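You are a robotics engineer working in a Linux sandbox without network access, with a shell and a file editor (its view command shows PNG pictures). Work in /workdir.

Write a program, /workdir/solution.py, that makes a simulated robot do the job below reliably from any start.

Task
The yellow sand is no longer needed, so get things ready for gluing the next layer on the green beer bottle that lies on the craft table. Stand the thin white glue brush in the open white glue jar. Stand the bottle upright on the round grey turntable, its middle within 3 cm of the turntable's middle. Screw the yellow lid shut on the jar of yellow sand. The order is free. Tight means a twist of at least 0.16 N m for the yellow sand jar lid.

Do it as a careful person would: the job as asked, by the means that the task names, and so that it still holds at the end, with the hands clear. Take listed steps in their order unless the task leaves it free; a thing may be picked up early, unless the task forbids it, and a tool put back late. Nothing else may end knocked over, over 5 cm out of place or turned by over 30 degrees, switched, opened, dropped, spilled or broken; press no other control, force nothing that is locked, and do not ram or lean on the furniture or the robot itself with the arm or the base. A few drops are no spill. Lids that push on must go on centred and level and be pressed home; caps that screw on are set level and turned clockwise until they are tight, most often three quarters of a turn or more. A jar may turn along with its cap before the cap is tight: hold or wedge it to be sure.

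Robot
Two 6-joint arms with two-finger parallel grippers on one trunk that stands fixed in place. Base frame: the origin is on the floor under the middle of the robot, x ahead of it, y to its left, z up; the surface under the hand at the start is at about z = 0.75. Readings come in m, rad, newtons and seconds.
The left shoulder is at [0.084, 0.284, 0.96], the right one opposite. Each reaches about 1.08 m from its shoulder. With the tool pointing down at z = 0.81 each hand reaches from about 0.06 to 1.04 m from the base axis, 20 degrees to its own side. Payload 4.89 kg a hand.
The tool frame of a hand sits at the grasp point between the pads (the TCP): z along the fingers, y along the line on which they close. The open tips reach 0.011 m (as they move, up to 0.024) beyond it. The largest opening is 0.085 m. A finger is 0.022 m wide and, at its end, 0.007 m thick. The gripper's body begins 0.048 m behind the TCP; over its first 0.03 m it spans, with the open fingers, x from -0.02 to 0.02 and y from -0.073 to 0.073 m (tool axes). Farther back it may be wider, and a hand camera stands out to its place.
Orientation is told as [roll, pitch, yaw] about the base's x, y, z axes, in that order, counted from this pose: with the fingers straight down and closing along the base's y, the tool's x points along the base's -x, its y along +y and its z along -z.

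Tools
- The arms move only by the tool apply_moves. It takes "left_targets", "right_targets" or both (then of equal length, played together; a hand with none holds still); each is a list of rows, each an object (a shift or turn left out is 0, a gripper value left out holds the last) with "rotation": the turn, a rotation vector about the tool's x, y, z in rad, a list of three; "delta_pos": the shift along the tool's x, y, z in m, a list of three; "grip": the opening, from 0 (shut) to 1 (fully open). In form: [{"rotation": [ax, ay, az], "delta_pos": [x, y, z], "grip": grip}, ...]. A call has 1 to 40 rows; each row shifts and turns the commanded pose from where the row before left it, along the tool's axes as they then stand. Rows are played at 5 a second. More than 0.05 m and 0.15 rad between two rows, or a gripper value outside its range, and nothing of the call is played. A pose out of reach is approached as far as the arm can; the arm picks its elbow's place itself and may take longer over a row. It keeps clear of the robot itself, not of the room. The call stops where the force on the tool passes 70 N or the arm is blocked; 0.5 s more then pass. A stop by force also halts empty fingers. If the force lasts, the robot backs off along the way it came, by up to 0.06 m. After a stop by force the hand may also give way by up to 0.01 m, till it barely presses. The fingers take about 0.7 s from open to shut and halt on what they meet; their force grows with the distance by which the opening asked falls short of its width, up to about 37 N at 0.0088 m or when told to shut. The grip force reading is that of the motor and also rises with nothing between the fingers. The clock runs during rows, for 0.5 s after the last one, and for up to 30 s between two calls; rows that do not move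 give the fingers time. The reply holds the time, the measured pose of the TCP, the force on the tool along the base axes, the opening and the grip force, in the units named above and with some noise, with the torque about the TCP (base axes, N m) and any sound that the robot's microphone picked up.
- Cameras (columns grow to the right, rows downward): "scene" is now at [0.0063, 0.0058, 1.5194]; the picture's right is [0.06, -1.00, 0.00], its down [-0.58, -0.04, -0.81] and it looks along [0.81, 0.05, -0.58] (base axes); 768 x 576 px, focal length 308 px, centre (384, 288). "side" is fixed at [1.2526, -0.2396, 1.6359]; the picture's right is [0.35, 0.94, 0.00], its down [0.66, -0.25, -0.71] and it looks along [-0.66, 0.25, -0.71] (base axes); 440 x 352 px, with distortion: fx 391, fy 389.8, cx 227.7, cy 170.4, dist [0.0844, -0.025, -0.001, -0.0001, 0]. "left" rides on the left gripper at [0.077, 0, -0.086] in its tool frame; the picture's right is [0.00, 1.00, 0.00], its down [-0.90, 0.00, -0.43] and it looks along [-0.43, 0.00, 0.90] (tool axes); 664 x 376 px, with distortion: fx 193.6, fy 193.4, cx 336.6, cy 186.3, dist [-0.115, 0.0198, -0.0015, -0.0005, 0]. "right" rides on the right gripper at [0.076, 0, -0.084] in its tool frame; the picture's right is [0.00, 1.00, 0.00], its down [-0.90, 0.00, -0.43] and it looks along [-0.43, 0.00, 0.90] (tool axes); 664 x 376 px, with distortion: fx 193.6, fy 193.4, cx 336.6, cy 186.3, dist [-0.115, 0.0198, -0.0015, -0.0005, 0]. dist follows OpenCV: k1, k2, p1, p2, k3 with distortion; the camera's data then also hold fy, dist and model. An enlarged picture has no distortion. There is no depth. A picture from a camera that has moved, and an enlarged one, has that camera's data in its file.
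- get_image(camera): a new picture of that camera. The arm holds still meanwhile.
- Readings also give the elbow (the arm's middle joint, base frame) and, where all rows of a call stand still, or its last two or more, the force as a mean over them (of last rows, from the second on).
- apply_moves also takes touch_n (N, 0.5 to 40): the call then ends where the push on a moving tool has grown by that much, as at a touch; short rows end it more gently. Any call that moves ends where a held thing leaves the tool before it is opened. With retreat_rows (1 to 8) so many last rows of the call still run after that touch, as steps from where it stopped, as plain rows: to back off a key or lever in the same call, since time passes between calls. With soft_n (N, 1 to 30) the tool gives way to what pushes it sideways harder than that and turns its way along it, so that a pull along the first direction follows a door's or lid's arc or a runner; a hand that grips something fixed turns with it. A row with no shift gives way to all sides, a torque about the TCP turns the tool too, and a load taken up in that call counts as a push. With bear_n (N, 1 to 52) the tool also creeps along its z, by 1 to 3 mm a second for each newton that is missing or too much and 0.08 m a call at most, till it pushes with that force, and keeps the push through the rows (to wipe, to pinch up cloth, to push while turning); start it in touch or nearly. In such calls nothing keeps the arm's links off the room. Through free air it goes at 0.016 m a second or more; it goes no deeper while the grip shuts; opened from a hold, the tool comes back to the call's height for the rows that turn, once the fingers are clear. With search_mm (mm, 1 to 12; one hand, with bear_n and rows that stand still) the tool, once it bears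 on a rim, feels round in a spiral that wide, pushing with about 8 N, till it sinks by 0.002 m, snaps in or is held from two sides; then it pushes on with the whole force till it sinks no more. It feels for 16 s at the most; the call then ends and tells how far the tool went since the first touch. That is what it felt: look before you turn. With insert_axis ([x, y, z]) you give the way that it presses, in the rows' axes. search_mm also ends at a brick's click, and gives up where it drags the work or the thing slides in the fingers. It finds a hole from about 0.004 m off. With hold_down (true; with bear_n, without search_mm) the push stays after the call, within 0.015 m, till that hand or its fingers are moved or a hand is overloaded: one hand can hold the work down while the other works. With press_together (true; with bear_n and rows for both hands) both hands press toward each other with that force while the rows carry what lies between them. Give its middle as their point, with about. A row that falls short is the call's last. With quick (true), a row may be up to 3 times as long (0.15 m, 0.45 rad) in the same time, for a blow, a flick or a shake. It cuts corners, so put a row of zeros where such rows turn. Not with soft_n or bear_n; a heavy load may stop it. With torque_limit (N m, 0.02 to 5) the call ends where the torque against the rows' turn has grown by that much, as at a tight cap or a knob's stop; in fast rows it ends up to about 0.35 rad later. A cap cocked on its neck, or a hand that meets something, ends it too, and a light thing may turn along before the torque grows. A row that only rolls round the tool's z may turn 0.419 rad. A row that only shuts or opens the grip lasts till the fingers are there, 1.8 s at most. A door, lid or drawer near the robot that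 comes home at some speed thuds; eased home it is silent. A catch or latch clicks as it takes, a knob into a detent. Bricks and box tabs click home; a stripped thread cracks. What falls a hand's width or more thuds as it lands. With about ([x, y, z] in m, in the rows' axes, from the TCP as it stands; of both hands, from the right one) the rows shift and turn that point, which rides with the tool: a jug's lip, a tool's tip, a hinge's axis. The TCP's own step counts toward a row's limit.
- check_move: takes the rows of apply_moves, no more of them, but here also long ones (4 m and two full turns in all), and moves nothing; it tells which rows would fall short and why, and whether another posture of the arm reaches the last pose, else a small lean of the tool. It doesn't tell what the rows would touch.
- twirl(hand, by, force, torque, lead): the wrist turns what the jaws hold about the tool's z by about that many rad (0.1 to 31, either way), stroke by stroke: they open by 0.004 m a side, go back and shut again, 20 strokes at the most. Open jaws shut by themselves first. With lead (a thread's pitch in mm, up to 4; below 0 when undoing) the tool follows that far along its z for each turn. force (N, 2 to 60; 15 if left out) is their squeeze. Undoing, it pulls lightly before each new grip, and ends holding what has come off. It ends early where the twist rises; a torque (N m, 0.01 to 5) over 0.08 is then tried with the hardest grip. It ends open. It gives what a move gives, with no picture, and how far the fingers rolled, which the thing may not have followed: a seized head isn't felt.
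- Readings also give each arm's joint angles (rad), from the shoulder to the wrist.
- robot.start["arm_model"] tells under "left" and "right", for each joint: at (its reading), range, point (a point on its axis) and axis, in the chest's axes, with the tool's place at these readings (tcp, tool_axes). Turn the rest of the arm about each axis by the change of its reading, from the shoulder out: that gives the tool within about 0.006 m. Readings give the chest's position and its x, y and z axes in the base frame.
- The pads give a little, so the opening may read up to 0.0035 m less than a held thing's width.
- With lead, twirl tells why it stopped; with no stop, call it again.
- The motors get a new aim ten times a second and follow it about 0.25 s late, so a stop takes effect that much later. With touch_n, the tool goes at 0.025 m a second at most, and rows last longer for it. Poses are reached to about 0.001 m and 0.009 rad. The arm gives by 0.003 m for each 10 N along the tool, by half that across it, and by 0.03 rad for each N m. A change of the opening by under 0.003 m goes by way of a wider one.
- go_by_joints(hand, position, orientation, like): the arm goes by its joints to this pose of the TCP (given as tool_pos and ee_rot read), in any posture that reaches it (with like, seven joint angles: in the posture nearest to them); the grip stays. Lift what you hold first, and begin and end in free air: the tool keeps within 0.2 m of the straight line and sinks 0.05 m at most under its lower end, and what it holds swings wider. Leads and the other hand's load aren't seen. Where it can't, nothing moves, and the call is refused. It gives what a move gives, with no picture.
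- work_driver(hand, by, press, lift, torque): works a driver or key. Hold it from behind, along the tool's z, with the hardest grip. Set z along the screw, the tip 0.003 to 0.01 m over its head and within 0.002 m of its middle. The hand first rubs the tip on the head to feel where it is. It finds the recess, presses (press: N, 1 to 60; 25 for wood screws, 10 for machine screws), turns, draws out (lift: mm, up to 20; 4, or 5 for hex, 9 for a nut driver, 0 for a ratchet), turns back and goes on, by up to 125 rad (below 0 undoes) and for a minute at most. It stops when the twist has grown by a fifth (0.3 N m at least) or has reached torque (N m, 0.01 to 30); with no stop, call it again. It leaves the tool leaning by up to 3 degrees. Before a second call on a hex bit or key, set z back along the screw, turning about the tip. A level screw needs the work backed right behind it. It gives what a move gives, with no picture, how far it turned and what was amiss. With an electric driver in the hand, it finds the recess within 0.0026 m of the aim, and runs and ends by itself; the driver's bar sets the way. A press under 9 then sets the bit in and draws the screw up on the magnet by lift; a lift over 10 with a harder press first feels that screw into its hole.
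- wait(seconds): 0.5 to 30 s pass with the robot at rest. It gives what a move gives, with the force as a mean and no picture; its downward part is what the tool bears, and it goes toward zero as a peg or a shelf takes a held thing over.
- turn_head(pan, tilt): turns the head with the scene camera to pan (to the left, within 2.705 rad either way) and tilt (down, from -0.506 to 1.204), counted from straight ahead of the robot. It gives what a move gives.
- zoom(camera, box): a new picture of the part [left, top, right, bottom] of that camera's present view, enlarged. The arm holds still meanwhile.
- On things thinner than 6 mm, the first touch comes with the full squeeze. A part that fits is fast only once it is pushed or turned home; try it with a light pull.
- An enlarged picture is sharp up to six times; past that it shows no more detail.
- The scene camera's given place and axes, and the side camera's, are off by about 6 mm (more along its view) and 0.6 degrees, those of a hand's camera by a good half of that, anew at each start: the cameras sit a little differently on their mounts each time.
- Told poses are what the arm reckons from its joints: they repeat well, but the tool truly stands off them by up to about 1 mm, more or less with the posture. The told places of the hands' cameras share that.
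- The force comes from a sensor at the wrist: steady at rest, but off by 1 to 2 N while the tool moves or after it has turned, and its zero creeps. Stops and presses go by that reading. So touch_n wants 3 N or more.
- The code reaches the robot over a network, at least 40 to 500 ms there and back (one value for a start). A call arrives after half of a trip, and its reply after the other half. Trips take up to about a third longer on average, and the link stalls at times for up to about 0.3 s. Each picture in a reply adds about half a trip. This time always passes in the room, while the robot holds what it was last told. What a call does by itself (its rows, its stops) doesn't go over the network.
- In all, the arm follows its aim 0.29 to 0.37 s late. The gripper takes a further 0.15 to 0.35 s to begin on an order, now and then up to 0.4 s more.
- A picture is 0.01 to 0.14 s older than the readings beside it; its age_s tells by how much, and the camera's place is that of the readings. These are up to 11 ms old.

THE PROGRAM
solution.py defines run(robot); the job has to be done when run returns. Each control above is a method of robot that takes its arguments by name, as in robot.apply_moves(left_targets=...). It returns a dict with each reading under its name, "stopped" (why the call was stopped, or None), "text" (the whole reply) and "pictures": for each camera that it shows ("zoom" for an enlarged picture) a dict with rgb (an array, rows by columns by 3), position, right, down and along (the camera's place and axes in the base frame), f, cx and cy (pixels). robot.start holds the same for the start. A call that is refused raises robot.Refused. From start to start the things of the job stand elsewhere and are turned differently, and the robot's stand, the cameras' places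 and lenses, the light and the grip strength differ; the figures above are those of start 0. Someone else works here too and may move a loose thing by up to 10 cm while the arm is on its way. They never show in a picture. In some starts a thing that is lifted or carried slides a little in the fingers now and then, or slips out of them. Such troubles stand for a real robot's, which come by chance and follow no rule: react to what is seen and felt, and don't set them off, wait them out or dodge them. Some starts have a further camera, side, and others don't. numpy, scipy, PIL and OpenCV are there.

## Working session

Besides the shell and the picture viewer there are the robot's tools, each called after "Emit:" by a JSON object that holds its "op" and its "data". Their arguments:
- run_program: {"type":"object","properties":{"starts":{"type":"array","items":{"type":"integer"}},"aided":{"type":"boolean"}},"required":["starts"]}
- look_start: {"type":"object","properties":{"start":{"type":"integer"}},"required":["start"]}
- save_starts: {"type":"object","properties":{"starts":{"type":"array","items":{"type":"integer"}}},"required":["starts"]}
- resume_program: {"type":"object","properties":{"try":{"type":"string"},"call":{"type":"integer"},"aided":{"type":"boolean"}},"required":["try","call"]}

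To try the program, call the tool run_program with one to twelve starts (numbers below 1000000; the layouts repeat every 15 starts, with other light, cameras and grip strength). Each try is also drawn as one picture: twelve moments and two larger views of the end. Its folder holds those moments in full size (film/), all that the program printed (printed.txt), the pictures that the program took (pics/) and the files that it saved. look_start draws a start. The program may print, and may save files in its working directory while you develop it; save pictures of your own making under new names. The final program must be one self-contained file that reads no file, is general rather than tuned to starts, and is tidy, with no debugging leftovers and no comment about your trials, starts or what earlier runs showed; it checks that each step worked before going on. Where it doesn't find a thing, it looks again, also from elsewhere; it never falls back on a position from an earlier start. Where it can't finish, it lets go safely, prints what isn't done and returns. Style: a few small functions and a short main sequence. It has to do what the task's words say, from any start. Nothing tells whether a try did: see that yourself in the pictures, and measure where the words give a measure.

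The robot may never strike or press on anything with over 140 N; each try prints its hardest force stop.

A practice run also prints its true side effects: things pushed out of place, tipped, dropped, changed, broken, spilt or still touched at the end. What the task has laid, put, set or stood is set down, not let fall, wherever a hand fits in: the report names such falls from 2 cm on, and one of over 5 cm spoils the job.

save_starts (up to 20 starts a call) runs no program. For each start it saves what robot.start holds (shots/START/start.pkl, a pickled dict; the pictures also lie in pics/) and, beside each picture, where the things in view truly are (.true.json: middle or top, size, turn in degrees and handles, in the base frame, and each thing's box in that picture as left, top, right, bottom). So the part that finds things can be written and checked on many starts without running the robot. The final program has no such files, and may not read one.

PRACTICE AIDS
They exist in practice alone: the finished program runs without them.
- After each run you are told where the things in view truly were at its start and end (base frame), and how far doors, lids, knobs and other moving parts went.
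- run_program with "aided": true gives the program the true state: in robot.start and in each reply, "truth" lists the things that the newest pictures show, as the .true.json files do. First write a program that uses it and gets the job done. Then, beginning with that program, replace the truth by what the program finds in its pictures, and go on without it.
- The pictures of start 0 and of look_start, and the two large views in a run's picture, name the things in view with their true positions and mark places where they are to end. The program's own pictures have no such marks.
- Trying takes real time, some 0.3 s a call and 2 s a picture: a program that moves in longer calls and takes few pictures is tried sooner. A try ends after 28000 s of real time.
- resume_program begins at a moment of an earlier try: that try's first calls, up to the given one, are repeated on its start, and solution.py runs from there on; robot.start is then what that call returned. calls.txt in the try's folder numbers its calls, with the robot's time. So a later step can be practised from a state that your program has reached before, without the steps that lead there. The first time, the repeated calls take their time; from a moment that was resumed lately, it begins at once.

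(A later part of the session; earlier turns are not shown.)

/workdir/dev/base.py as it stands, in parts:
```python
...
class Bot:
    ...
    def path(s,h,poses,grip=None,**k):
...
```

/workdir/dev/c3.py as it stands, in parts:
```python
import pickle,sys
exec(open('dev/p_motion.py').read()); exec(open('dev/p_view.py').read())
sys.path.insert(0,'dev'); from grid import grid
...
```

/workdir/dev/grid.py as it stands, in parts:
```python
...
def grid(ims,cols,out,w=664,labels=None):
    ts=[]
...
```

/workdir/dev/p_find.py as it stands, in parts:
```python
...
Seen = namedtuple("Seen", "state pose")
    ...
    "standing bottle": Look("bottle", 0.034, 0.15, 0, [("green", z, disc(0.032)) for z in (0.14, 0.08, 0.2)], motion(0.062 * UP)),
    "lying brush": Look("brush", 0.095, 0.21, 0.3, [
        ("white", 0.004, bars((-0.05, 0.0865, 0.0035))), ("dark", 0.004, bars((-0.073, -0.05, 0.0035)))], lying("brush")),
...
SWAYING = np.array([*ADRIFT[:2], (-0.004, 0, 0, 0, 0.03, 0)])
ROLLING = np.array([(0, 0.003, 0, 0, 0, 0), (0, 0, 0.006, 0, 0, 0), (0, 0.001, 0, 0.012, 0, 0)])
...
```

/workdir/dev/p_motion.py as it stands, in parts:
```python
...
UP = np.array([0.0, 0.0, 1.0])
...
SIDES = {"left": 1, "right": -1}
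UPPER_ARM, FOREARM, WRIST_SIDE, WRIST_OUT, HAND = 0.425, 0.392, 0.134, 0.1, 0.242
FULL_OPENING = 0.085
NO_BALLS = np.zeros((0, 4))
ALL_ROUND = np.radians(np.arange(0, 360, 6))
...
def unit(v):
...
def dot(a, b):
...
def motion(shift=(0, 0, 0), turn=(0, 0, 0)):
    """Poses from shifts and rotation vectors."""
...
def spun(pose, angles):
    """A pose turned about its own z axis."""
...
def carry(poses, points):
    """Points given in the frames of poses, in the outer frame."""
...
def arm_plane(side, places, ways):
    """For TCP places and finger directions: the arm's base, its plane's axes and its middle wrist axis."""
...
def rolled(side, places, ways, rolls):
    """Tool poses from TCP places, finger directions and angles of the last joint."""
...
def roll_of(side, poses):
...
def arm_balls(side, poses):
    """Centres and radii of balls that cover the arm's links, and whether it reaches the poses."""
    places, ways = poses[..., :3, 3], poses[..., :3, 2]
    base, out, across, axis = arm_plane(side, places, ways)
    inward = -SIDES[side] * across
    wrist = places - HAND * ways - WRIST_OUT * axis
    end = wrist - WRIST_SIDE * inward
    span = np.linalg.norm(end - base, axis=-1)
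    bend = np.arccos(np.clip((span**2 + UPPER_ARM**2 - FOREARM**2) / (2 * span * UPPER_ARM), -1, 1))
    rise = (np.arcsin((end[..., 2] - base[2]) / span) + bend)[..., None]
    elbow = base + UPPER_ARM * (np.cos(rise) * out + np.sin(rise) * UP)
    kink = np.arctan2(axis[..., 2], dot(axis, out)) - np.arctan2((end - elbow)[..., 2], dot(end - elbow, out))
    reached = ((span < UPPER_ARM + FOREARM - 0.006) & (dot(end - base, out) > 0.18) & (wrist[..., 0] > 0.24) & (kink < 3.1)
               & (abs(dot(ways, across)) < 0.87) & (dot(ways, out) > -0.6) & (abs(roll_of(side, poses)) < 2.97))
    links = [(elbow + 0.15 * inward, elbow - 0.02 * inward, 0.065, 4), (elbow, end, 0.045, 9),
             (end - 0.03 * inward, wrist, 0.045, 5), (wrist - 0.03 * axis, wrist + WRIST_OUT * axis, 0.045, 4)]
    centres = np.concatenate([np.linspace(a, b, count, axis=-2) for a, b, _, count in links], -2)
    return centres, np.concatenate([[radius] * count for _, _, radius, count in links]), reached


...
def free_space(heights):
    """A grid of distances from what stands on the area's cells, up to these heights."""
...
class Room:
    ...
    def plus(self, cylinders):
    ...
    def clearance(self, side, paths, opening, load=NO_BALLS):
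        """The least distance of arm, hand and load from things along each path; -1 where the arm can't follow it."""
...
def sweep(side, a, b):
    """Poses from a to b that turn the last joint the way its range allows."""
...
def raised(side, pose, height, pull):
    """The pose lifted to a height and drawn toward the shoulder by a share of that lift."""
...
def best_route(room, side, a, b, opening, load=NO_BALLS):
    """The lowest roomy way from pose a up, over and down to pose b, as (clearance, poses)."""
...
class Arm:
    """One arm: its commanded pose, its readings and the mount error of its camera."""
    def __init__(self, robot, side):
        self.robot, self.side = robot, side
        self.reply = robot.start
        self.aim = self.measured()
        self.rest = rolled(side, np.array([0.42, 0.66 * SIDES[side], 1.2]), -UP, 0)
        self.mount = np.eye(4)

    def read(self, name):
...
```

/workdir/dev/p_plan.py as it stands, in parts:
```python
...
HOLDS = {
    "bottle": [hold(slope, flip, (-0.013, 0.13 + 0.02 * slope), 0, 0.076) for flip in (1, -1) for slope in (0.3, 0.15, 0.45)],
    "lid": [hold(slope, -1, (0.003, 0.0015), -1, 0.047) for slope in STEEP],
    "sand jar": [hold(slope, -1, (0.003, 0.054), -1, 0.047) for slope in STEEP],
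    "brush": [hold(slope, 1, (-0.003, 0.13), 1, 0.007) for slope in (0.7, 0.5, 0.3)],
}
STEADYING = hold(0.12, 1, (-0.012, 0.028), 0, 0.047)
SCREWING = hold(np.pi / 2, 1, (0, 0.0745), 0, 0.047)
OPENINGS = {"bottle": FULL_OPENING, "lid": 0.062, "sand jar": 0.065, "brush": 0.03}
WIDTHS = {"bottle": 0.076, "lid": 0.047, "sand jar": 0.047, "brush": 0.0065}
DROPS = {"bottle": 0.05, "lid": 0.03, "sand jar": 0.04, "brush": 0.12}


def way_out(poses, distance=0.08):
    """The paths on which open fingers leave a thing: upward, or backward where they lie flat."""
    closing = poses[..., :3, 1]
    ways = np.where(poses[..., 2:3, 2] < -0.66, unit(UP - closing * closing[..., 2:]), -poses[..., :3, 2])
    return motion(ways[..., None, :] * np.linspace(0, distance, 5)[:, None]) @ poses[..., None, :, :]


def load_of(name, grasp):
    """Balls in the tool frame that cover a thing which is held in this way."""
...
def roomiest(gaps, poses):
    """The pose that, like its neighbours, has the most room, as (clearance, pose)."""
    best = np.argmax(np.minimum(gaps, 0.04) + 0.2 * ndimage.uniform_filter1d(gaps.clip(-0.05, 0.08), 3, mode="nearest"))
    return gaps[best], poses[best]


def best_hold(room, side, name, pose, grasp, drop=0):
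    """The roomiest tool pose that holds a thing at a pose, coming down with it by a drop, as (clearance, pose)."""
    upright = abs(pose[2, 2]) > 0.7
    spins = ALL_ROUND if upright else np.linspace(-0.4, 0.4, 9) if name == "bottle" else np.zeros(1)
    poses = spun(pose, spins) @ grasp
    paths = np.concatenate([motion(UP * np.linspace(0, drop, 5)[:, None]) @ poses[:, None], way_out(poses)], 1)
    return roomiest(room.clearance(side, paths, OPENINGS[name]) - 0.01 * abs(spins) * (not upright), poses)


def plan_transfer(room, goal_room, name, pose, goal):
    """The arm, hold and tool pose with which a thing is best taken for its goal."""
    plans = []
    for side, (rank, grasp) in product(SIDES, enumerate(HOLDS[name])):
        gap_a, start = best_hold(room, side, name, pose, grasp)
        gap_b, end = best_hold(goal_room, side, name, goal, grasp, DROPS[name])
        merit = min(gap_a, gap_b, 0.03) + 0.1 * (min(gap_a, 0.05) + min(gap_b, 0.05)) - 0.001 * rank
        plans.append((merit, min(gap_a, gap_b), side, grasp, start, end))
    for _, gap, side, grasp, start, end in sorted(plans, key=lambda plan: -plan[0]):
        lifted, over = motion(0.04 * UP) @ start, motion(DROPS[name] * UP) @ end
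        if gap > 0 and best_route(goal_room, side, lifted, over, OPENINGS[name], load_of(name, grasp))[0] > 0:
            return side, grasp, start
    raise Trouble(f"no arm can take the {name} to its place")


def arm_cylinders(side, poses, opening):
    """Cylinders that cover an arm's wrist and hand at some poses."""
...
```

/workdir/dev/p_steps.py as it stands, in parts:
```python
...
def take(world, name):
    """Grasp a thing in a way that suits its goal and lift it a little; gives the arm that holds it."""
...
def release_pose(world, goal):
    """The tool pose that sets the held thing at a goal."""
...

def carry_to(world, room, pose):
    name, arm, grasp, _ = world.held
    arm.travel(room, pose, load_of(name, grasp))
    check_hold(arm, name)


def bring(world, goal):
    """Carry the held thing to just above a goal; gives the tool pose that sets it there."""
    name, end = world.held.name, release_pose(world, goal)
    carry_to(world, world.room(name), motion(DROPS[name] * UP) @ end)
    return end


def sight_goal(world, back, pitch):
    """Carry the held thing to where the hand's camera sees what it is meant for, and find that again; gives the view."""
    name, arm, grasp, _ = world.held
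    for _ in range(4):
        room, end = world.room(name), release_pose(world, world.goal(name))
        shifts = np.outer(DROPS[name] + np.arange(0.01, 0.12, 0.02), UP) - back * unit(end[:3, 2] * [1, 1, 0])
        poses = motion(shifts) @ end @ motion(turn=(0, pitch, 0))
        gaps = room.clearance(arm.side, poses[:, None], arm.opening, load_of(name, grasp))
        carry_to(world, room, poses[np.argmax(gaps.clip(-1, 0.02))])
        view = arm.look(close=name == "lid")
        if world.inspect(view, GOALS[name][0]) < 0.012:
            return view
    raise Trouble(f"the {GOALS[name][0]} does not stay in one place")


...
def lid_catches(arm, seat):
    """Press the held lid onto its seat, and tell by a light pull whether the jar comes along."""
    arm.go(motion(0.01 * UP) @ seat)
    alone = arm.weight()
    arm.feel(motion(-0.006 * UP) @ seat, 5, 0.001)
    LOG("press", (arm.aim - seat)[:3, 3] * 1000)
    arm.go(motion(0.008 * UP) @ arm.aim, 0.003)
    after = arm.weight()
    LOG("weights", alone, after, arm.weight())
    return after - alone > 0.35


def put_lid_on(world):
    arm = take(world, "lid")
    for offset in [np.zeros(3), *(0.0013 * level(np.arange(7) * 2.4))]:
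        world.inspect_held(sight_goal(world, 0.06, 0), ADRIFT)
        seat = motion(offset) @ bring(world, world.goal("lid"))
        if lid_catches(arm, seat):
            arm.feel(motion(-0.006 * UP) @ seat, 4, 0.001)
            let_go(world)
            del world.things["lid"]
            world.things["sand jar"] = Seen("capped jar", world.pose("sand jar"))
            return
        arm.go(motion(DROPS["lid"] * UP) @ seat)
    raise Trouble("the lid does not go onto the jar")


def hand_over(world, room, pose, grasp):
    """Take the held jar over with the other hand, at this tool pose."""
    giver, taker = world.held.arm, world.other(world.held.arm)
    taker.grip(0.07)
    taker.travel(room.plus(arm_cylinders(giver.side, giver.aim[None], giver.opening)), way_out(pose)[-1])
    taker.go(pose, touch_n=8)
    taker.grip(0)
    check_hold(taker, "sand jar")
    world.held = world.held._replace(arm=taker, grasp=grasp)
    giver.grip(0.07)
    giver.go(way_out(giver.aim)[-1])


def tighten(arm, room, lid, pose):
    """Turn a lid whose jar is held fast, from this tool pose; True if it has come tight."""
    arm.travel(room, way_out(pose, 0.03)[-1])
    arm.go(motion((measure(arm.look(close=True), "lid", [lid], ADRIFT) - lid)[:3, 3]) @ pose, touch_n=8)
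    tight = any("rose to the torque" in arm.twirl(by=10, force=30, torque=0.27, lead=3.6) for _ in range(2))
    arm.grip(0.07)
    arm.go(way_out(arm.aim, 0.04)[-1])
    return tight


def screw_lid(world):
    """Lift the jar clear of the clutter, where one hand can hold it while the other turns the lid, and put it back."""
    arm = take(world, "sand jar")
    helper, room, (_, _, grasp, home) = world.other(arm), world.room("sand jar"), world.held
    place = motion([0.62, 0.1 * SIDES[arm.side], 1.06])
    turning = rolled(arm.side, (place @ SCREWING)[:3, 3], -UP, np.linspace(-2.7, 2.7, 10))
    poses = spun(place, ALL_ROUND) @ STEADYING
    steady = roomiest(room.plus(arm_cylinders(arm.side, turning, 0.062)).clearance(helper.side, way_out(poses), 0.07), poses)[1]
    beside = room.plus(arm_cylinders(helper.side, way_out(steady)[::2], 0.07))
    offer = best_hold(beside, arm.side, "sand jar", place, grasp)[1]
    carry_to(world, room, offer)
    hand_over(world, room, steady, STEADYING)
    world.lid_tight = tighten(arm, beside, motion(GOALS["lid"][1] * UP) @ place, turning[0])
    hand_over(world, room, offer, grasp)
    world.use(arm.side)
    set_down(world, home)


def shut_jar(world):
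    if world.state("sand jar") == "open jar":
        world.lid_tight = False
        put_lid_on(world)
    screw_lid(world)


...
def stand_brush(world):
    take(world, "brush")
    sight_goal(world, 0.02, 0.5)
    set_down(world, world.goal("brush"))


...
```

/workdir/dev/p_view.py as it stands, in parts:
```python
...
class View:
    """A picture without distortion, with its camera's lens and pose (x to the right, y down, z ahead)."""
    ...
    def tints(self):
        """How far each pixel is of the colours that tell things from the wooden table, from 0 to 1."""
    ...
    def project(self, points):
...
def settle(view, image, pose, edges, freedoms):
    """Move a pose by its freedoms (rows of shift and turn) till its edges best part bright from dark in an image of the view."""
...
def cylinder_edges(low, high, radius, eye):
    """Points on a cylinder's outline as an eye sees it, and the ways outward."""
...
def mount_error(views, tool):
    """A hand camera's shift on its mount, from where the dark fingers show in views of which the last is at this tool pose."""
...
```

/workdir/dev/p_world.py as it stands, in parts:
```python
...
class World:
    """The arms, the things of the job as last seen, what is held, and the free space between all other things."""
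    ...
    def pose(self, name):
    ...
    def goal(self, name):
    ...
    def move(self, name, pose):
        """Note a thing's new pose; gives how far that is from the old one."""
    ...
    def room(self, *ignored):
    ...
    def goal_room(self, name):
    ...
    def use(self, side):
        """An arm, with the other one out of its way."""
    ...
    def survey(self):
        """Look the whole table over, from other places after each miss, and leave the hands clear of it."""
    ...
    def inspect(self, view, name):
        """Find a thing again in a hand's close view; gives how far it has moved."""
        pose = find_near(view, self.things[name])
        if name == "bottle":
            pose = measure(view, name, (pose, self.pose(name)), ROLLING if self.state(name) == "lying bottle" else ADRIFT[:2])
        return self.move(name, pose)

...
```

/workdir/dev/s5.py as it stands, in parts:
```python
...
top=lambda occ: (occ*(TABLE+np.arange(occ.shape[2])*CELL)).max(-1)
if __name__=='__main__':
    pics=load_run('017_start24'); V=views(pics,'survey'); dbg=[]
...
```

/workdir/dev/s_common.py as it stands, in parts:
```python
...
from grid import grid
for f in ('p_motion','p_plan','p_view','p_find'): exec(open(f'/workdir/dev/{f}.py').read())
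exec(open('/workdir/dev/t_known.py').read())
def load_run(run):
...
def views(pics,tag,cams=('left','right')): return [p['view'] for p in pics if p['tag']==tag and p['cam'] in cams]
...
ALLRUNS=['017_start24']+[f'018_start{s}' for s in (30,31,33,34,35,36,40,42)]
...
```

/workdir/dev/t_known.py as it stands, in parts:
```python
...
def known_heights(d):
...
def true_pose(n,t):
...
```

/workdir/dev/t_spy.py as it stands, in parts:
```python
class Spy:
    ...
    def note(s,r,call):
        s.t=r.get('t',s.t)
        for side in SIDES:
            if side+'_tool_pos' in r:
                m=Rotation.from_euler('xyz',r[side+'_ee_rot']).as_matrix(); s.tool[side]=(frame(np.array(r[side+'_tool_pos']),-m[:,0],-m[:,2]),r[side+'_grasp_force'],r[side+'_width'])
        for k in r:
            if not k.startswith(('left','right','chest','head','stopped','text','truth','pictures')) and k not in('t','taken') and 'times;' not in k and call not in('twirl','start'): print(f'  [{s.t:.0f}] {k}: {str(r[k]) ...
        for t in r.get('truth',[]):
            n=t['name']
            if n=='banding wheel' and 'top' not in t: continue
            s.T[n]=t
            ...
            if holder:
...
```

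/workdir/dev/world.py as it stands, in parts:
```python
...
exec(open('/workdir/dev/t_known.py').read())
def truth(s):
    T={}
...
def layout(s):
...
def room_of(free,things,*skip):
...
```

```bash
cd /workdir; cat > dev/l6.py <<'E'
exec(open('/workdir/dev/world.py').read())
free=np.load('/workdir/runs/020_start35/free1.npy').astype(float); d,th=layout(5); room=room_of(free,th,'sand jar','lid')
for side,hs in (('left','right'),('right','left')):
  for grasp in HOLDS['sand jar'][:3:2]:
    place = motion([0.62, 0.1 * SIDES[side], 1.06])
    turning = rolled(side, (place @ SCREWING)[:3, 3], -UP, np.linspace(-2.7, 2.7, 10))
    poses = spun(place, ALL_ROUND) @ STEADYING
    gaps=room.plus(arm_cylinders(side, turning, 0.062)).clearance(hs, way_out(poses), 0.07)
    g,steady = roomiest(gaps, poses); print((gaps*1000).round().astype(int).clip(-9,99))
    beside = room.plus(arm_cylinders(hs, way_out(steady)[::2], 0.07))
    g2,offer = best_hold(beside, side, "sand jar", place, grasp)
    rest=rolled(hs, np.array([0.42, 0.66 * SIDES[hs], 1.2]), -UP, 0)
    r2=room.plus(arm_cylinders(side, offer[None], 0.047)); gap,route=best_route(r2,hs,rest,way_out(steady)[-1],0.07)
    print(side,g,steady[:3,2],g2,offer[:3,2],gap,r2.clearance(hs,route[:,None],0.07).round(2).clip(-1,.09))
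E
python dev/l6.py
```

```text
[-9 -9 -9 -9 -9 -9 -9 -9 -9 -9 -9 -9 -9 -9 -9 -9 -9 -9 -9 -9 -9 -9 -9 -9 -9 -9 -9 -9 -9 30 30 30 30 30 30 18 13 11 11  9  5  3 -9 -9 -9 -9 -9 -9 -9 -9 -9 -9 -9 -9 -9 -9 -9 -9 -9 -9]
left 0.03026106909184283 [ 0.944  0.307 -0.12 ] 0.017300695845172395 [ 0.19   0.062 -0.98 ] -1.0 [ 0.09  0.09  0.09  0.09  0.09  0.09  0.09  0.09  0.09  0.09  0.09  0.09  0.09 -1.   -1.   -1.   -1.   -1.   -1.   -1.   -1.   -1.    0.09  0.09  0.09  0.09  0.09  0.09  0.09  0.09  0.09  0.09  0.07
  0.05  0.03  0.02  0.01  0.01  0.02  0.03  0.05  0.05  0.06  0.07]
[-9 -9 -9 -9 -9 -9 -9 -9 -9 -9 -9 -9 -9 -9 -9 -9 -9 -9 -9 -9 -9 -9 -9 -9 -9 -9 -9 -9 -9 30 30 30 30 30 30 18 13 11 11  9  5  3 -9 -9 -9 -9 -9 -9 -9 -9 -9 -9 -9 -9 -9 -9 -9 -9 -9 -9]
left 0.03026106909184283 [ 0.944  0.307 -0.12 ] 0.018221688624102193 [ 0.05   0.477 -0.877] -1.0 [ 0.09  0.09  0.09  0.09  0.09  0.09  0.09  0.09  0.09  0.09  0.09  0.09  0.09 -1.   -1.   -1.   -1.   -1.   -1.   -1.   -1.   -1.    0.09  0.09  0.09  0.09  0.09  0.09  0.09  0.09  0.08  0.07  0.06
  0.04  0.03  0.02  0.02  0.01 -0.    0.01  0.02  0.03  0.04  0.05]
[-9 -9 -9 -9 -9 -9 -9 -9 -9 -9 -9 -9 -9 -9 -9 -9 -9 -9 -9 30 30 30 30 30 30 30 30 30 30 30 30 30 -9 -9 -9 -9 -9 -9 -9 -9 -9 -9 -9 -9 -9 -9 -9 -9 -9 -9 -9 -9 -9 -9 -9 -9 -9 -9 -9 -9]
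right 0.03026106909184283 [ 0.944 -0.307 -0.12 ] 0.017300695845172395 [ 0.19  -0.062 -0.98 ] -1.0 [ 0.09  0.09  0.09  0.09  0.09  0.09  0.09  0.09  0.09  0.09  0.09  0.09  0.09 -1.   -1.   -1.   -1.   -1.   -1.   -1.   -1.   -1.    0.09  0.09  0.09  0.09  0.09  0.09  0.09  0.09  0.09  0.09  0.07
  0.05  0.03  0.02  0.01  0.01  0.02  0.03  0.05  0.05  0.06  0.07]
[-9 -9 -9 -9 -9 -9 -9 -9 -9 -9 -9 -9 -9 -9 -9 -9 -9 -9 -9 30 30 30 30 30 30 30 30 30 30 30 30 30 -9 -9 -9 -9 -9 -9 -9 -9 -9 -9 -9 -9 -9 -9 -9 -9 -9 -9 -9 -9 -9 -9 -9 -9 -9 -9 -9 -9]
right 0.03026106909184283 [ 0.944 -0.307 -0.12 ] 0.0182216886241022 [ 0.05  -0.477 -0.877] -1.0 [ 0.09  0.09  0.09  0.09  0.09  0.09  0.09  0.09  0.09  0.09  0.09  0.09  0.09 -1.   -1.   -1.   -1.   -1.   -1.   -1.   -1.   -1.    0.09  0.09  0.09  0.09  0.09  0.09  0.09  0.09  0.08  0.07  0.06
  0.04  0.03  0.02  0.02  0.01 -0.    0.01  0.02  0.03  0.04  0.05]
```

```bash
cd /workdir; python - <<'E'
s=open('dev/p_plan.py').read()
s=s.replace('0.2 * ndimage.uniform_filter1d(gaps.clip(-0.05, 0.08), 3, mode="nearest")','0.2 * ndimage.gaussian_filter1d(gaps.clip(-0.05, 0.08), 2, mode="nearest")')
open('dev/p_plan.py','w').write(s)
s=open('dev/p_motion.py').read()
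s=s.replace('np.array([0.42, 0.66 * SIDES[side], 1.2])','np.array([0.52, 0.66 * SIDES[side], 1.2])')
open('dev/p_motion.py','w').write(s)
s=open('dev/p_steps.py').read()
s=s.replace('after - alone > 0.35','after - alone > 0.7')
open('dev/p_steps.py','w').write(s)
E
cat > dev/fake.py <<'E'
import pickle,sys,json,glob,time,os
for f in ('p_motion','p_view','p_find','p_plan','p_world','p_steps','t_known'): exec(open(f'/workdir/dev/{f}.py').read())
src=open('/workdir/dev/world.py').read(); exec(src[src.index('def truth'):])
def LOG(*a): pass
OUT=[]; LOW=[]
class FArm(Arm):
    def __init__(s,side): s.side=side; s.rest=Arm(type('R',(),{'start':{side+'_ee_rot':[0,0,0],side+'_tool_pos':[0,0,0]}}),side).rest; s.aim=s.rest; s.w=FULL_OPENING; s.n=0
    opening=property(lambda s:s.w)
    def measured(s): return s.aim
    def follow(s,poses,**k):
        if not arm_balls(s.side,np.array(poses))[2].all(): LOW.append('UNREACH:'+sys._getframe(3).f_code.co_name)
        s.aim=poses[-1]
    def feel(s,pose,*a):
        f=sys._getframe(1).f_locals
        s.aim=f.get('end',f.get('seat',pose)); return 'start' not in f
    def grip(s,o):
        f=sys._getframe(1).f_locals; s.w=o or WIDTHS[f.get('name','sand jar')]
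    def weight(s): s.n+=1; return s.n
    def twirl(s,**k): s.aim=spun(s.aim,RNG.uniform(1,5.3)); return 'rose to the torque'
    def look(s,close=False): return None
    def travel(s,room,pose,load=NO_BALLS):
        g=best_route(room,s.side,s.aim,pose,s.w,load)[0]
        if g<0.012: LOW.append(f'{sys._getframe(1).f_code.co_name}<{sys._getframe(2).f_code.co_name}:{g*1000:.0f}')
        Arm.travel(s,room,pose,load)
class FWorld(World):
    def __init__(s,free,th):
        s.arms={k:FArm(k) for k in SIDES}; s.free=free; s.held=None; s.misses=0
        st={'bottle':'lying bottle','brush':'lying brush','sand jar':'open jar'}; s.things={n:Seen(st.get(n,n),P) for n,P in th.items()}
    def inspect(s,*a): return 0
    def track(s,*a): return 0
    def inspect_held(s,view,fr):
        if fr is SWAYING: s.held=s.held._replace(grasp=motion([0,0,.136])@motion(turn=(0,TILT,0))@motion([0,0,-.136])@s.held.grasp)
def measure(v,n,g,f): return g[0]
_pt=plan_transfer
def plan_transfer(room,gr,n,p,g):
    r=_pt(room,gr,n,p,g); b,e=best_hold(gr,r[0],n,g,r[1],DROPS[n])
    OUT.append(f"{n[:3]} {r[0][0]}{[i for i,h in enumerate(HOLDS[n]) if h is r[1]][0]} {best_hold(room,r[0],n,p,r[1])[0]*1000:.0f}/{b*1000:.0f}"); return r
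def play(free,th,steps=(shut_jar,stand_bottle,stand_brush)):
    w=FWorld(free,th); OUT.clear(); LOW.clear()
    for step in steps:
        try: step(w); w.use('left'); w.use('right')
        except Trouble as e:
            import traceback; OUT.append(f'FAIL({e} @{[f.name for f in traceback.extract_tb(e.__traceback__)][-3:-1]})'); w.held=None
            for a in w.arms.values(): a.aim=a.rest
    return ' | '.join(OUT)+'  '+' '.join(LOW)
def free_for(s,d):
    f=f'/workdir/dev/maps/{s}.npy'
    if os.path.exists(f): return np.load(f).astype(float)
    H=known_heights(d); return free_space(np.where(H>0,H+0.01,0))-0.005
RNG=np.random.default_rng(0); TILT=float(os.environ.get('TILT',0))
if __name__=='__main__':
    for s in [int(a) for a in sys.argv[1:]] or range(15):
        d,th=layout(s); print(s,play(free_for(s,d),th),flush=True)
E
cat > dev/mkmaps.py <<'E'
exec(open('/workdir/dev/s_common.py').read()); exec(open('/workdir/dev/p_world.py').read())
import os; os.makedirs('/workdir/dev/maps',exist_ok=True)
for run in ALLRUNS:
    pics=load_run(run); V=views(pics,'survey'); n=len(V)//2
    w=World.__new__(World); w.misses=0; w.head_view=lambda:None; w.free=None
    w.use=lambda side: type('A',(),{'look_round':lambda s,l: V[:n] if side=='left' else V[n:]})()
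    w.survey(); np.save(f'/workdir/dev/maps/{int(run[9:])%15}.npy',w.free.astype(np.float16))
E
sed -i "s/exec(open('\/workdir\/dev\/t_known.py').read())/exec(open('\/workdir\/dev\/t_known.py').read())/" dev/s_common.py; python dev/mkmaps.py; time python dev/fake.py
```

```text
0 lid l1 13/58 | san l0 48/48 | bot r0 16/43 | bru l0 26/61  carry_to<bring:0
1 lid l2 57/48 | san r0 34/34 | bot r2 48/20 | FAIL(no clear way for the right hand @['park', 'travel']) | bru l0 26/63  carry_to<bring:1 carry_to<bring:9 park<use:-1000
2 lid l1 40/68 | san l0 59/59 | bot r0 63/43 | bru l0 33/40  carry_to<bring:0
3 lid l1 57/32 | san l0 26/26 | bot r0 44/43 | bru l0 26/61  carry_to<bring:0 carry_to<bring:8
4 lid l0 39/45 | san l0 34/34 | bot r2 16/20 | FAIL(no clear way for the right hand @['park', 'travel']) | bru l0 30/60  carry_to<bring:0 carry_to<bring:11 park<use:-1000
5 lid l1 58/46 | san l0 38/38 | bot r2 24/43 | bru l0 26/62  carry_to<bring:0 carry_to<bring:11
6 lid l1 55/43 | FAIL(no clear way for the left hand @['carry_to', 'travel']) | bot r0 44/43 | bru l0 26/60  carry_to<sight_goal:-1000
7 lid l2 58/52 | san r1 58/58 | bot r5 21/25 | bru l0 33/40  carry_to<bring:1
8 lid l2 44/41 | san r1 35/35 | bot r0 63/43 | bru l0 33/40  carry_to<bring:1
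9 lid l2 57/30 | san l2 19/19 | bot r0 39/40 | bru l2 22/55  carry_to<bring:1 carry_to<bring:5
10 lid l0 30/33 | san l0 20/20 | bot r2 43/20 | FAIL(no clear way for the right hand @['park', 'travel']) | bru l0 26/60  carry_to<bring:0 carry_to<bring:9 park<use:-1000
11 lid l3 26/76 | san l0 68/68 | bot r0 63/43 | bru l0 33/40  carry_to<bring:1
12 lid l0 62/38 | san l0 32/32 | bot r5 21/40 | bru l2 7/55  carry_to<bring:0
13 lid l1 19/41 | san r0 37/37 | bot r0 63/43 | bru l0 33/40  carry_to<bring:0
14 lid l4 17/40 | san l0 41/41 | bot r0 63/43 | bru l0 33/40  carry_to<bring:0
real	2m51.180s
user	2m50.165s
sys	0m1.172s
```

```bash
cd /workdir; cat dev/t_reach.py; cat > dev/l7.py <<'E'
src=open('/workdir/dev/fake.py').read(); exec(src[:src.index("if __name__")])
def parts(side,poses):
    places, ways = poses[..., :3, 3], poses[..., :3, 2]
    base, out, across, axis = arm_plane(side, places, ways)
    inward = -SIDES[side] * across
    wrist = places - HAND * ways - WRIST_OUT * axis
    end = wrist - WRIST_SIDE * inward
    span = np.linalg.norm(end - base, axis=-1)
    bend = np.arccos(np.clip((span**2 + UPPER_ARM**2 - FOREARM**2) / (2 * span * UPPER_ARM), -1, 1))
    rise = (np.arcsin((end[..., 2] - base[2]) / span) + bend)[..., None]
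    elbow = base + UPPER_ARM * (np.cos(rise) * out + np.sin(rise) * UP)
    kink = np.arctan2(axis[..., 2], dot(axis, out)) - np.arctan2((end - elbow)[..., 2], dot(end - elbow, out))
    return np.stack([span,dot(end-base,out),wrist[...,0],kink,dot(ways,across),dot(ways,out),roll_of(side,poses)],-1)
if __name__=='__main__':
  for s in (1,12):
    d,th=layout(s); w=FWorld(free_for(s,d),th); goal=w.goal('bottle'); room=w.goal_room('bottle')
    for k in (0,2,3,5):
        poses=spun(goal,ALL_ROUND)@HOLDS['bottle'][k]; az=np.degrees(np.arctan2(poses[:,1,2],poses[:,0,2])); o=np.argsort(az); o=o[(az[o]>-50)&(az[o]<110)]
        g0=room.clearance('right',poses[:,None],0.085); g1=room.clearance('right',way_out(poses),0.085)
        print(s,k,' '.join(f'{az[i]:.0f}:{g0[i]*1000:.0f}/{g1[i]*1000:.0f}'.replace('-1000','x') for i in o if g0[i]>-0.01))
  d,th=layout(1); w=FWorld(free_for(1,d),th); e=best_hold(w.goal_room('bottle'),'right','bottle',w.goal('bottle'),HOLDS['bottle'][2],0.05)[1]
  a=way_out(e)[-1]; print(parts('right',way_out(e))); b=w.arms['right'].rest
  print(parts('right',sweep('right',raised('right',a,1.2,0),b))[::4])
E
python dev/l7.py
```

```text
import pickle
def run(robot):
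    a=Arm(robot,'right'); out=[]
    P=rolled('right',np.array([0.8,-0.4,1.15]),unit(np.array([1,0,-0.5])),np.array(0.0))
    a.run(sweep('right',a.aim,P))
    rng=np.random.default_rng(0)
    for k in range(70):
        slope=rng.choice([0.15,0.3,0.45,0.7,1.0]); h=rng.uniform(-0.5,0.8); z=rng.choice([0.88,0.95,1.0,1.1,1.2]); y=rng.uniform(-0.5,-0.2)
        way=np.array([np.cos(slope)*np.cos(h),np.cos(slope)*np.sin(h),-np.sin(slope)]); up=unit(UP-way*way[2])
        Q=frame(np.array([0.68,y,z]),-up,way)
        poses=[Q]+[motion([-0.015*i,0,0])@Q for i in range(1,26)]; rows=[]; aim=a.aim
        for p in poses:
            rows.append({"rotation":turn_between(aim,p).tolist(),"delta_pos":(aim[:3,:3].T@(p[:3,3]-aim[:3,3])).tolist()}); aim=p
        try: r=robot.check_move(right_targets=rows); out.append((poses,r['text']))
        except robot.Refused as e: out.append((poses,str(e)))
    pickle.dump(out,open('reach.pkl','wb'))
1 0 -30:0/-10 -24:6/-4 -18:11/2 -12:17/10 -6:21/x -0:27/x 6:33/x 12:38/x 18:43/x 24:49/x 30:54/x 84:18/-29 90:17/-28 96:18/x
1 2 -42:-7/-19 -36:3/-5 -30:14/8 -24:16/12 -18:20/15 -12:22/20 -6:24/x -0:29/x 6:34/x 12:38/x 18:43/x 24:48/x 30:54/x 36:60/x 72:18/-3 78:15/-5 84:13/-5 90:12/-5 96:13/-5 102:16/x
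1 3 -30:0/-10 12:38/x 18:43/x 24:49/x 30:55/x 84:24/8 90:23/8 96:24/x
1 5 -42:-3/-13 -36:7/-2 -30:14/8 -24:16/12 6:34/x 12:38/x 18:43/x 24:48/x 30:54/x 36:60/x 72:42/37 78:39/35 84:38/34 90:37/33 96:38/34 102:40/x
12 0 -30:0/-7 -24:5/-3 -18:11/2 -12:16/x -6:21/x -0:27/x 6:33/x 12:38/x 18:43/x 24:49/x 78:20/-29 84:18/-29 90:17/x
12 2 -42:-7/-23 -36:3/-10 -30:13/6 -24:15/11 -18:17/15 -12:20/x -6:24/x -0:29/x 6:33/x 12:37/x 18:42/x 24:48/x 30:54/x 66:23/0 72:18/-3 78:15/-5 84:13/-5 90:12/-5 96:14/x
12 3 6:33/x 12:38/x 18:43/x 24:49/x 78:26/9 84:24/8 90:23/x
12 5 -42:-3/-13 -36:7/-2 -30:13/9 -0:29/x 6:33/x 12:37/x 18:42/x 24:48/x 30:54/x 66:45/40 72:42/37 78:39/35 84:38/34 90:37/33 96:38/x
[[ 0.259  0.259  0.328  2.441 -0.119  0.893  0.058]
 [ 0.243  0.242  0.311  2.431 -0.126  0.892  0.061]
 [ 0.227  0.225  0.293  2.416 -0.135  0.89   0.066]
 [ 0.213  0.209  0.275  2.394 -0.144  0.889  0.07 ]
 [ 0.199  0.193  0.258  2.364 -0.155  0.887  0.076]]
[[ 0.326  0.185  0.259  1.355 -0.083  0.873  0.072]
 [ 0.376  0.181  0.278  0.927  0.136  0.727  0.055]
 [ 0.452  0.222  0.319  0.518  0.187  0.497  0.038]
 [ 0.535  0.296  0.375  0.178  0.125  0.255  0.021]
 [ 0.61   0.38   0.433 -0.089  0.026  0.045  0.004]]
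```

```bash
cd /workdir; cat > dev/l8.py <<'E'
src=open('/workdir/dev/l7.py').read(); exec(src[:src.index("if __name__=='__main__':\n  for")])
import re
R=pickle.load(open('/workdir/runs/019_start0/reach.pkl','rb')); print(R[0][1][:700]); rows=[]
for poses,t in R:
    m=re.search(r'[Rr]ows? (\d+)',t)
    if not m: continue
    i=int(m.group(1))-1; P=np.array(poses)
    if i<1: continue
    p=parts('right',P[i-1]); why=re.sub(r'[\d.,]+','',t[m.end():m.end()+140])
    rows.append((round(P[i][2,3],2),round(np.arcsin(-P[i][2,2]),2),round(np.degrees(np.arctan2(P[i][1,2],P[i][0,2]))),round(P[i][1,3],2),p[:4].round(3).tolist(),'self' if 'itself' in t or 'body' in t else 'joint' if 'joint' in t else '?'))
for r in sorted(rows):
    if r[1]<0.5: print(*r)
d,th=layout(1); w=FWorld(free_for(1,d),th)
for az in (6,18,30):
    poses=spun(w.goal('bottle'),ALL_ROUND)@HOLDS['bottle'][0]; a=np.degrees(np.arctan2(poses[:,1,2],poses[:,0,2])); e=poses[np.argmin(abs(a-az))]
    print(az,parts('right',way_out(e))[::2,:4].round(3).tolist())
E
python dev/l8.py
```

```text
right hand would fall short: row 22, 23, 24, 25, 26 (row 22: the arm would meet the robot's body; short by 0.006 m and 0.0 rad; no clear posture reaches the last pose from here; it does with the tool turned by [0.175, 0.157, 0.105] rad about the base axes)
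0.88 0.15 -1 -0.48 [0.298, 0.262, 0.351, 3.193] joint
0.88 0.15 9 -0.28 [0.303, 0.267, 0.338, 3.202] joint
0.88 0.15 21 -0.31 [0.294, 0.258, 0.348, 3.183] joint
0.88 0.15 32 -0.23 [0.289, 0.252, 0.336, 3.188] joint
0.88 0.15 33 -0.26 [0.267, 0.227, 0.321, 3.217] joint
0.88 0.3 34 -0.48 [0.16, 0.139, 0.19, -0.025] self
0.88 0.3 44 -0.23 [0.178, 0.157, 0.259, 2.889] self
0.88 0.45 0 -0.37 [0.168, 0.156, 0.254, 3.04] self
0.88 0.45 25 -0.5 [0.15, 0.148, 0.245, 1.465] self
0.95 0.15 -9 -0.24 [0.206, 0.193, 0.172, 3.221] joint
0.95 0.15 3 -0.49 [0.175, 0.16, 0.26, 3.237] joint
0.95 0.3 37 -0.48 [0.216, 0.155, 0.194, -0.407] self
0.95 0.45 14 -0.4 [0.143, 0.142, 0.255, 2.363] self
1.0 0.15 -28 -0.27 [0.277, 0.276, 0.236, 2.71] self
1.0 0.15 -9 -0.43 [0.162, 0.16, 0.265, 3.129] self
1.0 0.15 18 -0.2 [0.163, 0.162, 0.212, 3.129] self
1.0 0.15 26 -0.29 [0.159, 0.157, 0.263, 3.027] self
1.0 0.3 35 -0.46 [0.232, 0.117, 0.191, -0.705] self
1.0 0.3 44 -0.27 [0.15, 0.141, 0.251, 1.877] self
1.0 0.45 -14 -0.47 [0.15, 0.139, 0.251, 2.312] self
1.0 0.45 4 -0.22 [0.148, 0.137, 0.15, 2.339] self
1.0 0.45 11 -0.26 [0.149, 0.138, 0.211, 2.331] self
1.0 0.45 32 -0.31 [0.163, 0.142, 0.252, 1.762] self
1.0 0.45 38 -0.22 [0.159, 0.143, 0.236, 2.013] self
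1.0 0.45 42 -0.35 [0.219, 0.043, 0.201, -0.686] self
1.1 0.15 10 -0.22 [0.149, 0.128, 0.159, 2.487] self
1.1 0.15 25 -0.45 [0.283, 0.074, 0.169, -1.322] self
1.1 0.3 -8 -0.29 [0.153, 0.099, 0.12, 1.979] self
1.1 0.45 10 -0.41 [0.187, 0.048, 0.197, 0.902] self
1.1 0.45 26 -0.34 [0.218, 0.007, 0.175, 0.192] self
1.2 0.15 44 -0.21 [0.275, -0.023, 0.139, -0.14] self
1.2 0.3 -26 -0.28 [0.279, 0.157, 0.096, 1.29] self
1.2 0.3 -12 -0.46 [0.223, 0.034, 0.192, 1.168] self
1.2 0.3 7 -0.43 [0.241, 0.067, 0.209, 1.041] self
1.2 0.3 32 -0.3 [0.285, 0.006, 0.171, 0.049] self
1.2 0.45 -5 -0.45 [0.269, 0.031, 0.19, 0.803] self
1.2 0.45 40 -0.28 [0.378, -0.019, 0.165, -0.72] self
6 [[0.235, 0.233, 0.324, 2.791], [0.189, 0.188, 0.286, 2.841], [0.14, 0.14, 0.248, 2.891]]
18 [[0.235, 0.233, 0.329, 2.692], [0.189, 0.188, 0.291, 2.692], [0.139, 0.138, 0.253, 2.635]]
30 [[0.244, 0.243, 0.337, 2.449], [0.201, 0.201, 0.3, 2.312], [0.157, 0.154, 0.262, 1.951]]
```

```bash
cd /workdir; python - <<'E'
s=open('dev/p_motion.py').read()
a=s.index('    reached = ('); b=s.index('    links = [')
s=s[:a]+'''    reached = ((0.18 < span) & (span < UPPER_ARM + FOREARM - 0.006) & (dot(end - base, out) > 0.13) & (wrist[..., 0] > 0.24)
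               & (kink < 3.1) & (abs(dot(ways, across)) < 0.87) & (dot(ways, out) > -0.6) & (abs(roll_of(side, poses)) < 2.97))
'''+s[b:]
open('dev/p_motion.py','w').write(s)
s=open('dev/p_plan.py').read()
s=s.replace('closing[..., 2:]), -poses[..., :3, 2])','closing[..., 2:]), -0.65 * poses[..., :3, 2])').replace('upward, or backward where they lie flat','upward, or a shorter way backward where they lie flat').replace('"lid": 0.03, "sand jar": 0.04','"lid": 0.04, "sand jar": 0.04')
open('dev/p_plan.py','w').write(s)
s=open('dev/p_steps.py').read()
s=s.replace('np.arange(0.01, 0.12, 0.02)','np.arange(0, 0.11, 0.02)')
s=s.replace('''    taker.travel(room.plus(arm_cylinders(giver.side, giver.aim[None], giver.opening)), way_out(pose)[-1])
''','''    taker.travel(room.plus(arm_cylinders(giver.side, giver.aim[None], giver.opening)), way_out(pose)[-1])
''').replace('''    hand_over(world, room, steady, STEADYING)
''','''    world.move("sand jar", place)
    hand_over(world, steady, STEADYING)
''').replace('hand_over(world, room, offer, grasp)','hand_over(world, offer, grasp)').replace('def hand_over(world, room, pose, grasp)','def hand_over(world, pose, grasp)').replace('taker.travel(room.plus(','taker.travel(world.room().plus(')
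s=s.replace('tighten(arm, beside, motion','tighten(arm, beside, motion')
open('dev/p_steps.py','w').write(s)
E
cat > dev/both.sh <<'E'
#!/bin/bash
cd /workdir; export OMP_NUM_THREADS=1 OPENBLAS_NUM_THREADS=1
python $1 0 2 4 6 8 10 12 14 > /tmp/a.txt 2>&1 & python $1 1 3 5 7 9 11 13 > /tmp/b.txt 2>&1; wait; cat /tmp/a.txt /tmp/b.txt | sort -n -s
E
chmod +x dev/both.sh; time dev/both.sh dev/fake.py
```

```text
0 lid l1 13/58 | san l0 48/48 | bot r0 16/43 | bru l0 26/61  carry_to<bring:10
1 lid l2 57/48 | san r0 34/34 | bot r2 48/43 | bru l0 26/63  carry_to<bring:11 carry_to<bring:9
2 lid l1 40/68 | san l0 59/59 | bot r0 63/43 | bru l0 33/40  carry_to<bring:10
3 lid l1 57/32 | san l0 26/26 | bot r0 44/43 | bru l0 26/61  carry_to<bring:10 carry_to<bring:8
4 lid l0 39/45 | san l0 34/34 | bot r0 16/27 | bru l0 30/60  carry_to<bring:10 carry_to<bring:11 carry_to<bring:9
5 lid l1 58/46 | san l0 38/38 | bot r2 24/43 | bru l0 26/62  carry_to<bring:10 carry_to<bring:11
6 lid l1 55/43 | FAIL(no clear way for the left hand @['carry_to', 'travel']) | bot r0 44/43 | bru l0 26/62  carry_to<sight_goal:-1000
7 lid l2 58/52 | san r1 58/58 | bot r2 48/42 | bru l0 33/40  carry_to<bring:11 carry_to<bring:9
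8 lid l2 44/41 | san r1 35/35 | bot r0 63/43 | bru l0 33/40  carry_to<bring:11
9 lid l2 57/30 | san l2 19/19 | bot r0 39/40 | bru l2 22/37  carry_to<bring:11 carry_to<bring:5
10 lid l0 30/33 | san l0 20/20 | bot r2 43/40 | bru l0 26/60  carry_to<bring:10 carry_to<bring:9
11 lid l3 26/76 | san l0 68/68 | bot r0 63/43 | bru l0 33/40  carry_to<bring:11
12 lid l0 62/38 | san l0 32/32 | bot r2 33/42 | bru l2 7/55  carry_to<bring:10 carry_to<bring:9
13 lid l1 19/41 | san r0 37/37 | bot r0 63/43 | bru l0 33/40  carry_to<bring:10
14 lid l4 17/40 | san l0 41/41 | bot r0 63/43 | bru l0 33/40  carry_to<bring:10
real	1m29.278s
user	2m56.226s
sys	0m1.106s
```

```bash
cd /workdir; cat > dev/l9.py <<'E'
src=open('/workdir/dev/l7.py').read(); exec(src[:src.index("if __name__=='__main__':\n  for")])
d,th=layout(6); w=FWorld(free_for(6,d),th); arm=take(w,'lid'); print(parts('left',arm.aim),arm.aim[:3,2:].T)
e=release_pose(w,w.goal('lid')); print(parts('left',e),e[:3,2:].T)
l=motion(0.04*UP-0.06*unit(e[:3,2]*[1,1,0]))@e; print(parts('left',l))
E
python dev/l9.py
```

```text
[ 0.796  0.794  0.801  0.482 -0.163  0.302 -2.672] [[ 0.255 -0.23  -0.939]
 [ 0.955  0.025  0.815]]
[ 0.764  0.752  0.701 -0.008  0.282 -0.196  0.933] [[-0.071  0.336 -0.939]
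 [ 0.774  0.048  0.848]]
[ 0.815  0.795  0.716 -0.367  0.271 -0.212  0.877]
```

```bash
cd /workdir; python - <<'E'
s=open('dev/p_plan.py').read()
a=s.index('def best_hold'); b=s.index('def plan_transfer')
s=s[:a]+'''def sightings(room, side, name, grasp, ends):
    """For tool poses that set a thing down: raised poses from which the hand's camera sees that place, and their clearances."""
    back, pitch = SIGHTS[name]
    shifts = np.outer(DROPS[name] + np.arange(0, 0.11, 0.02), UP) - back * unit(ends[..., None, :3, 2] * [1, 1, 0])
    poses = motion(shifts) @ ends[..., None, :, :] @ motion(turn=(0, pitch, 0))
    return poses, room.clearance(side, poses[..., None, :, :], WIDTHS[name], load_of(name, grasp))


def best_hold(room, side, name, pose, grasp, bringing=False):
    """The roomiest tool pose with which a hold takes a thing from a pose or brings it there, as (clearance, tool pose)."""
    upright = abs(pose[2, 2]) > 0.7
    spins = ALL_ROUND if upright else np.linspace(-0.4, 0.4, 9) if name == "bottle" else np.zeros(1)
    poses = spun(pose, spins) @ grasp
    gaps = room.clearance(side, way_out(poses), OPENINGS[name]) - 0.01 * abs(spins) * (not upright)
    if bringing:
        way_down = motion(np.outer(np.linspace(0, DROPS[name], 5), UP)) @ poses[:, None]
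        gaps = np.minimum(gaps, room.clearance(side, way_down, WIDTHS[name]))
    if bringing and upright and name in SIGHTS:
        gaps = np.minimum(gaps, sightings(room, side, name, grasp, poses)[1].max(-1))
    return roomiest(gaps, poses)


'''+s[b:]
s=s.replace('goal, grasp, DROPS[name])','goal, grasp, bringing=True)')
s=s.replace('''"brush": 0.12}
''','''"brush": 0.12}
SIGHTS = {"lid": (0.06, 0), "brush": (0.02, 0.5)}
''')
open('dev/p_plan.py','w').write(s)
s=open('dev/p_steps.py').read()
s=s.replace('goal, grasp, DROPS[name])','goal, grasp, bringing=True)')
a=s.index('def sight_goal'); b=s.index('        view = arm.look(close=name == "lid")')
s=s[:a]+'''def sight_goal(world):
    """Carry the held thing to where the hand's camera sees what it is meant for, and find that again; gives the view."""
    name, arm, grasp, _ = world.held
    for _ in range(4):
        poses, gaps = sightings(world.room(name), arm.side, name, grasp, release_pose(world, world.goal(name)))
        carry_to(world, poses[np.argmax(gaps.clip(-1, 0.02))])
'''+s[b:]
s=s.replace('sight_goal(world, 0.06, 0)','sight_goal(world)').replace('sight_goal(world, 0.02, 0.5)','sight_goal(world)')
s=s.replace('def carry_to(world, room, pose)','def carry_to(world, pose)').replace('arm.travel(room, pose, load_of(name, grasp))','arm.travel(world.room(name), pose, load_of(name, grasp))').replace('carry_to(world, world.room(name), ','carry_to(world, ').replace('carry_to(world, room, offer)','carry_to(world, offer)')
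open('dev/p_steps.py','w').write(s)
for f in ('dev/fake.py','dev/t_dev.py'):
    s=open(f).read().replace(',DROPS[n])',',True)'); open(f,'w').write(s)
E
cat > dev/s18.py <<'E'
exec(open('/workdir/dev/s_common.py').read())
pics=pickle.load(open('/workdir/runs/020_start35/pics.pkl','rb'))
for p in pics: p['rgb']=cv2.imdecode(p['rgb'],1)
P=[p for p in pics if p['cam']=='right' and p['tag']=='survey']; M=mount_error([View(p) for p in P],P[-1]['tools']['right'])
C=[p for p in pics if p['cam']=='right' and p['tag']=='close']; ims=[]
for p in C:
    v=View(p,M); T=p['truth']['beer bottle']; print(T); Q=true_pose('bottle',T); lying=T['tilt']>45
    for r in (0.034,0.035,0.0355,0.036):
        g=Q if lying else motion((Q-p['tools']['right']@np.linalg.inv(HOLDS['bottle'][0]))[:3,3])@p['tools']['right']@np.linalg.inv(HOLDS['bottle'][0])
        sc,R=settle(v,v.tints['green'],g,partial(cylinder_edges,0.008,0.175,r),ROLLING if lying else SWAYING)
        print(r,round(sc,2),(carry(R,0.139*UP)[0]-T['centre'])*1000,np.degrees(np.arccos(R[2,2])))
    pts,_=cylinder_edges(0.008,0.175,r,carry(np.linalg.inv(R),v.pose[:3,3])[0]); im=v.rgb.copy()
    for u,w in v.project(carry(R,pts)).round().astype(int):
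        if 0<=u<664 and 0<=w<376: im[w,u]=(255,0,0)
    ims.append(im)
grid(ims,2,'out/a.png',664)
E
python dev/s18.py; dev/both.sh dev/fake.py | grep -E "FAIL|UNRE|^6 "
```

```text
{'name': 'beer bottle', 'centre': [0.614, 0.24, 0.787], 'size': [0.077, 0.077, 0.278], 'yaw': -148.0, 'tilt': 90, 'foot_top_z': [0.742, 0.833]}
0.034 0.42 [2.072 3.34  0.   ] 90.0
0.035 0.37 [3.444 4.345 0.   ] 90.0
0.0355 0.36 [3.887 4.619 0.   ] 90.0
0.036 0.36 [4.138 5.003 0.   ] 90.0
{'name': 'beer bottle', 'centre': [0.635, -0.304, 0.983], 'size': [0.077, 0.077, 0.278], 'yaw': 148.0, 'tilt': 5, 'foot_top_z': [0.84, 1.127]}
0.034 0.32 [10.824  3.015 -0.101] 3.306958335934181
0.035 0.31 [14.448  4.532 -0.321] 3.272944201685833
0.0355 0.3 [13.624  4.794 -0.245] 5.613144957327166
0.036 0.29 [13.605  4.829 -0.24 ] 6.8470537445034925
6 lid l1 55/36 | san l0 39/36 | bot r0 44/43 | bru l0 26/60  carry_to<bring:10
```

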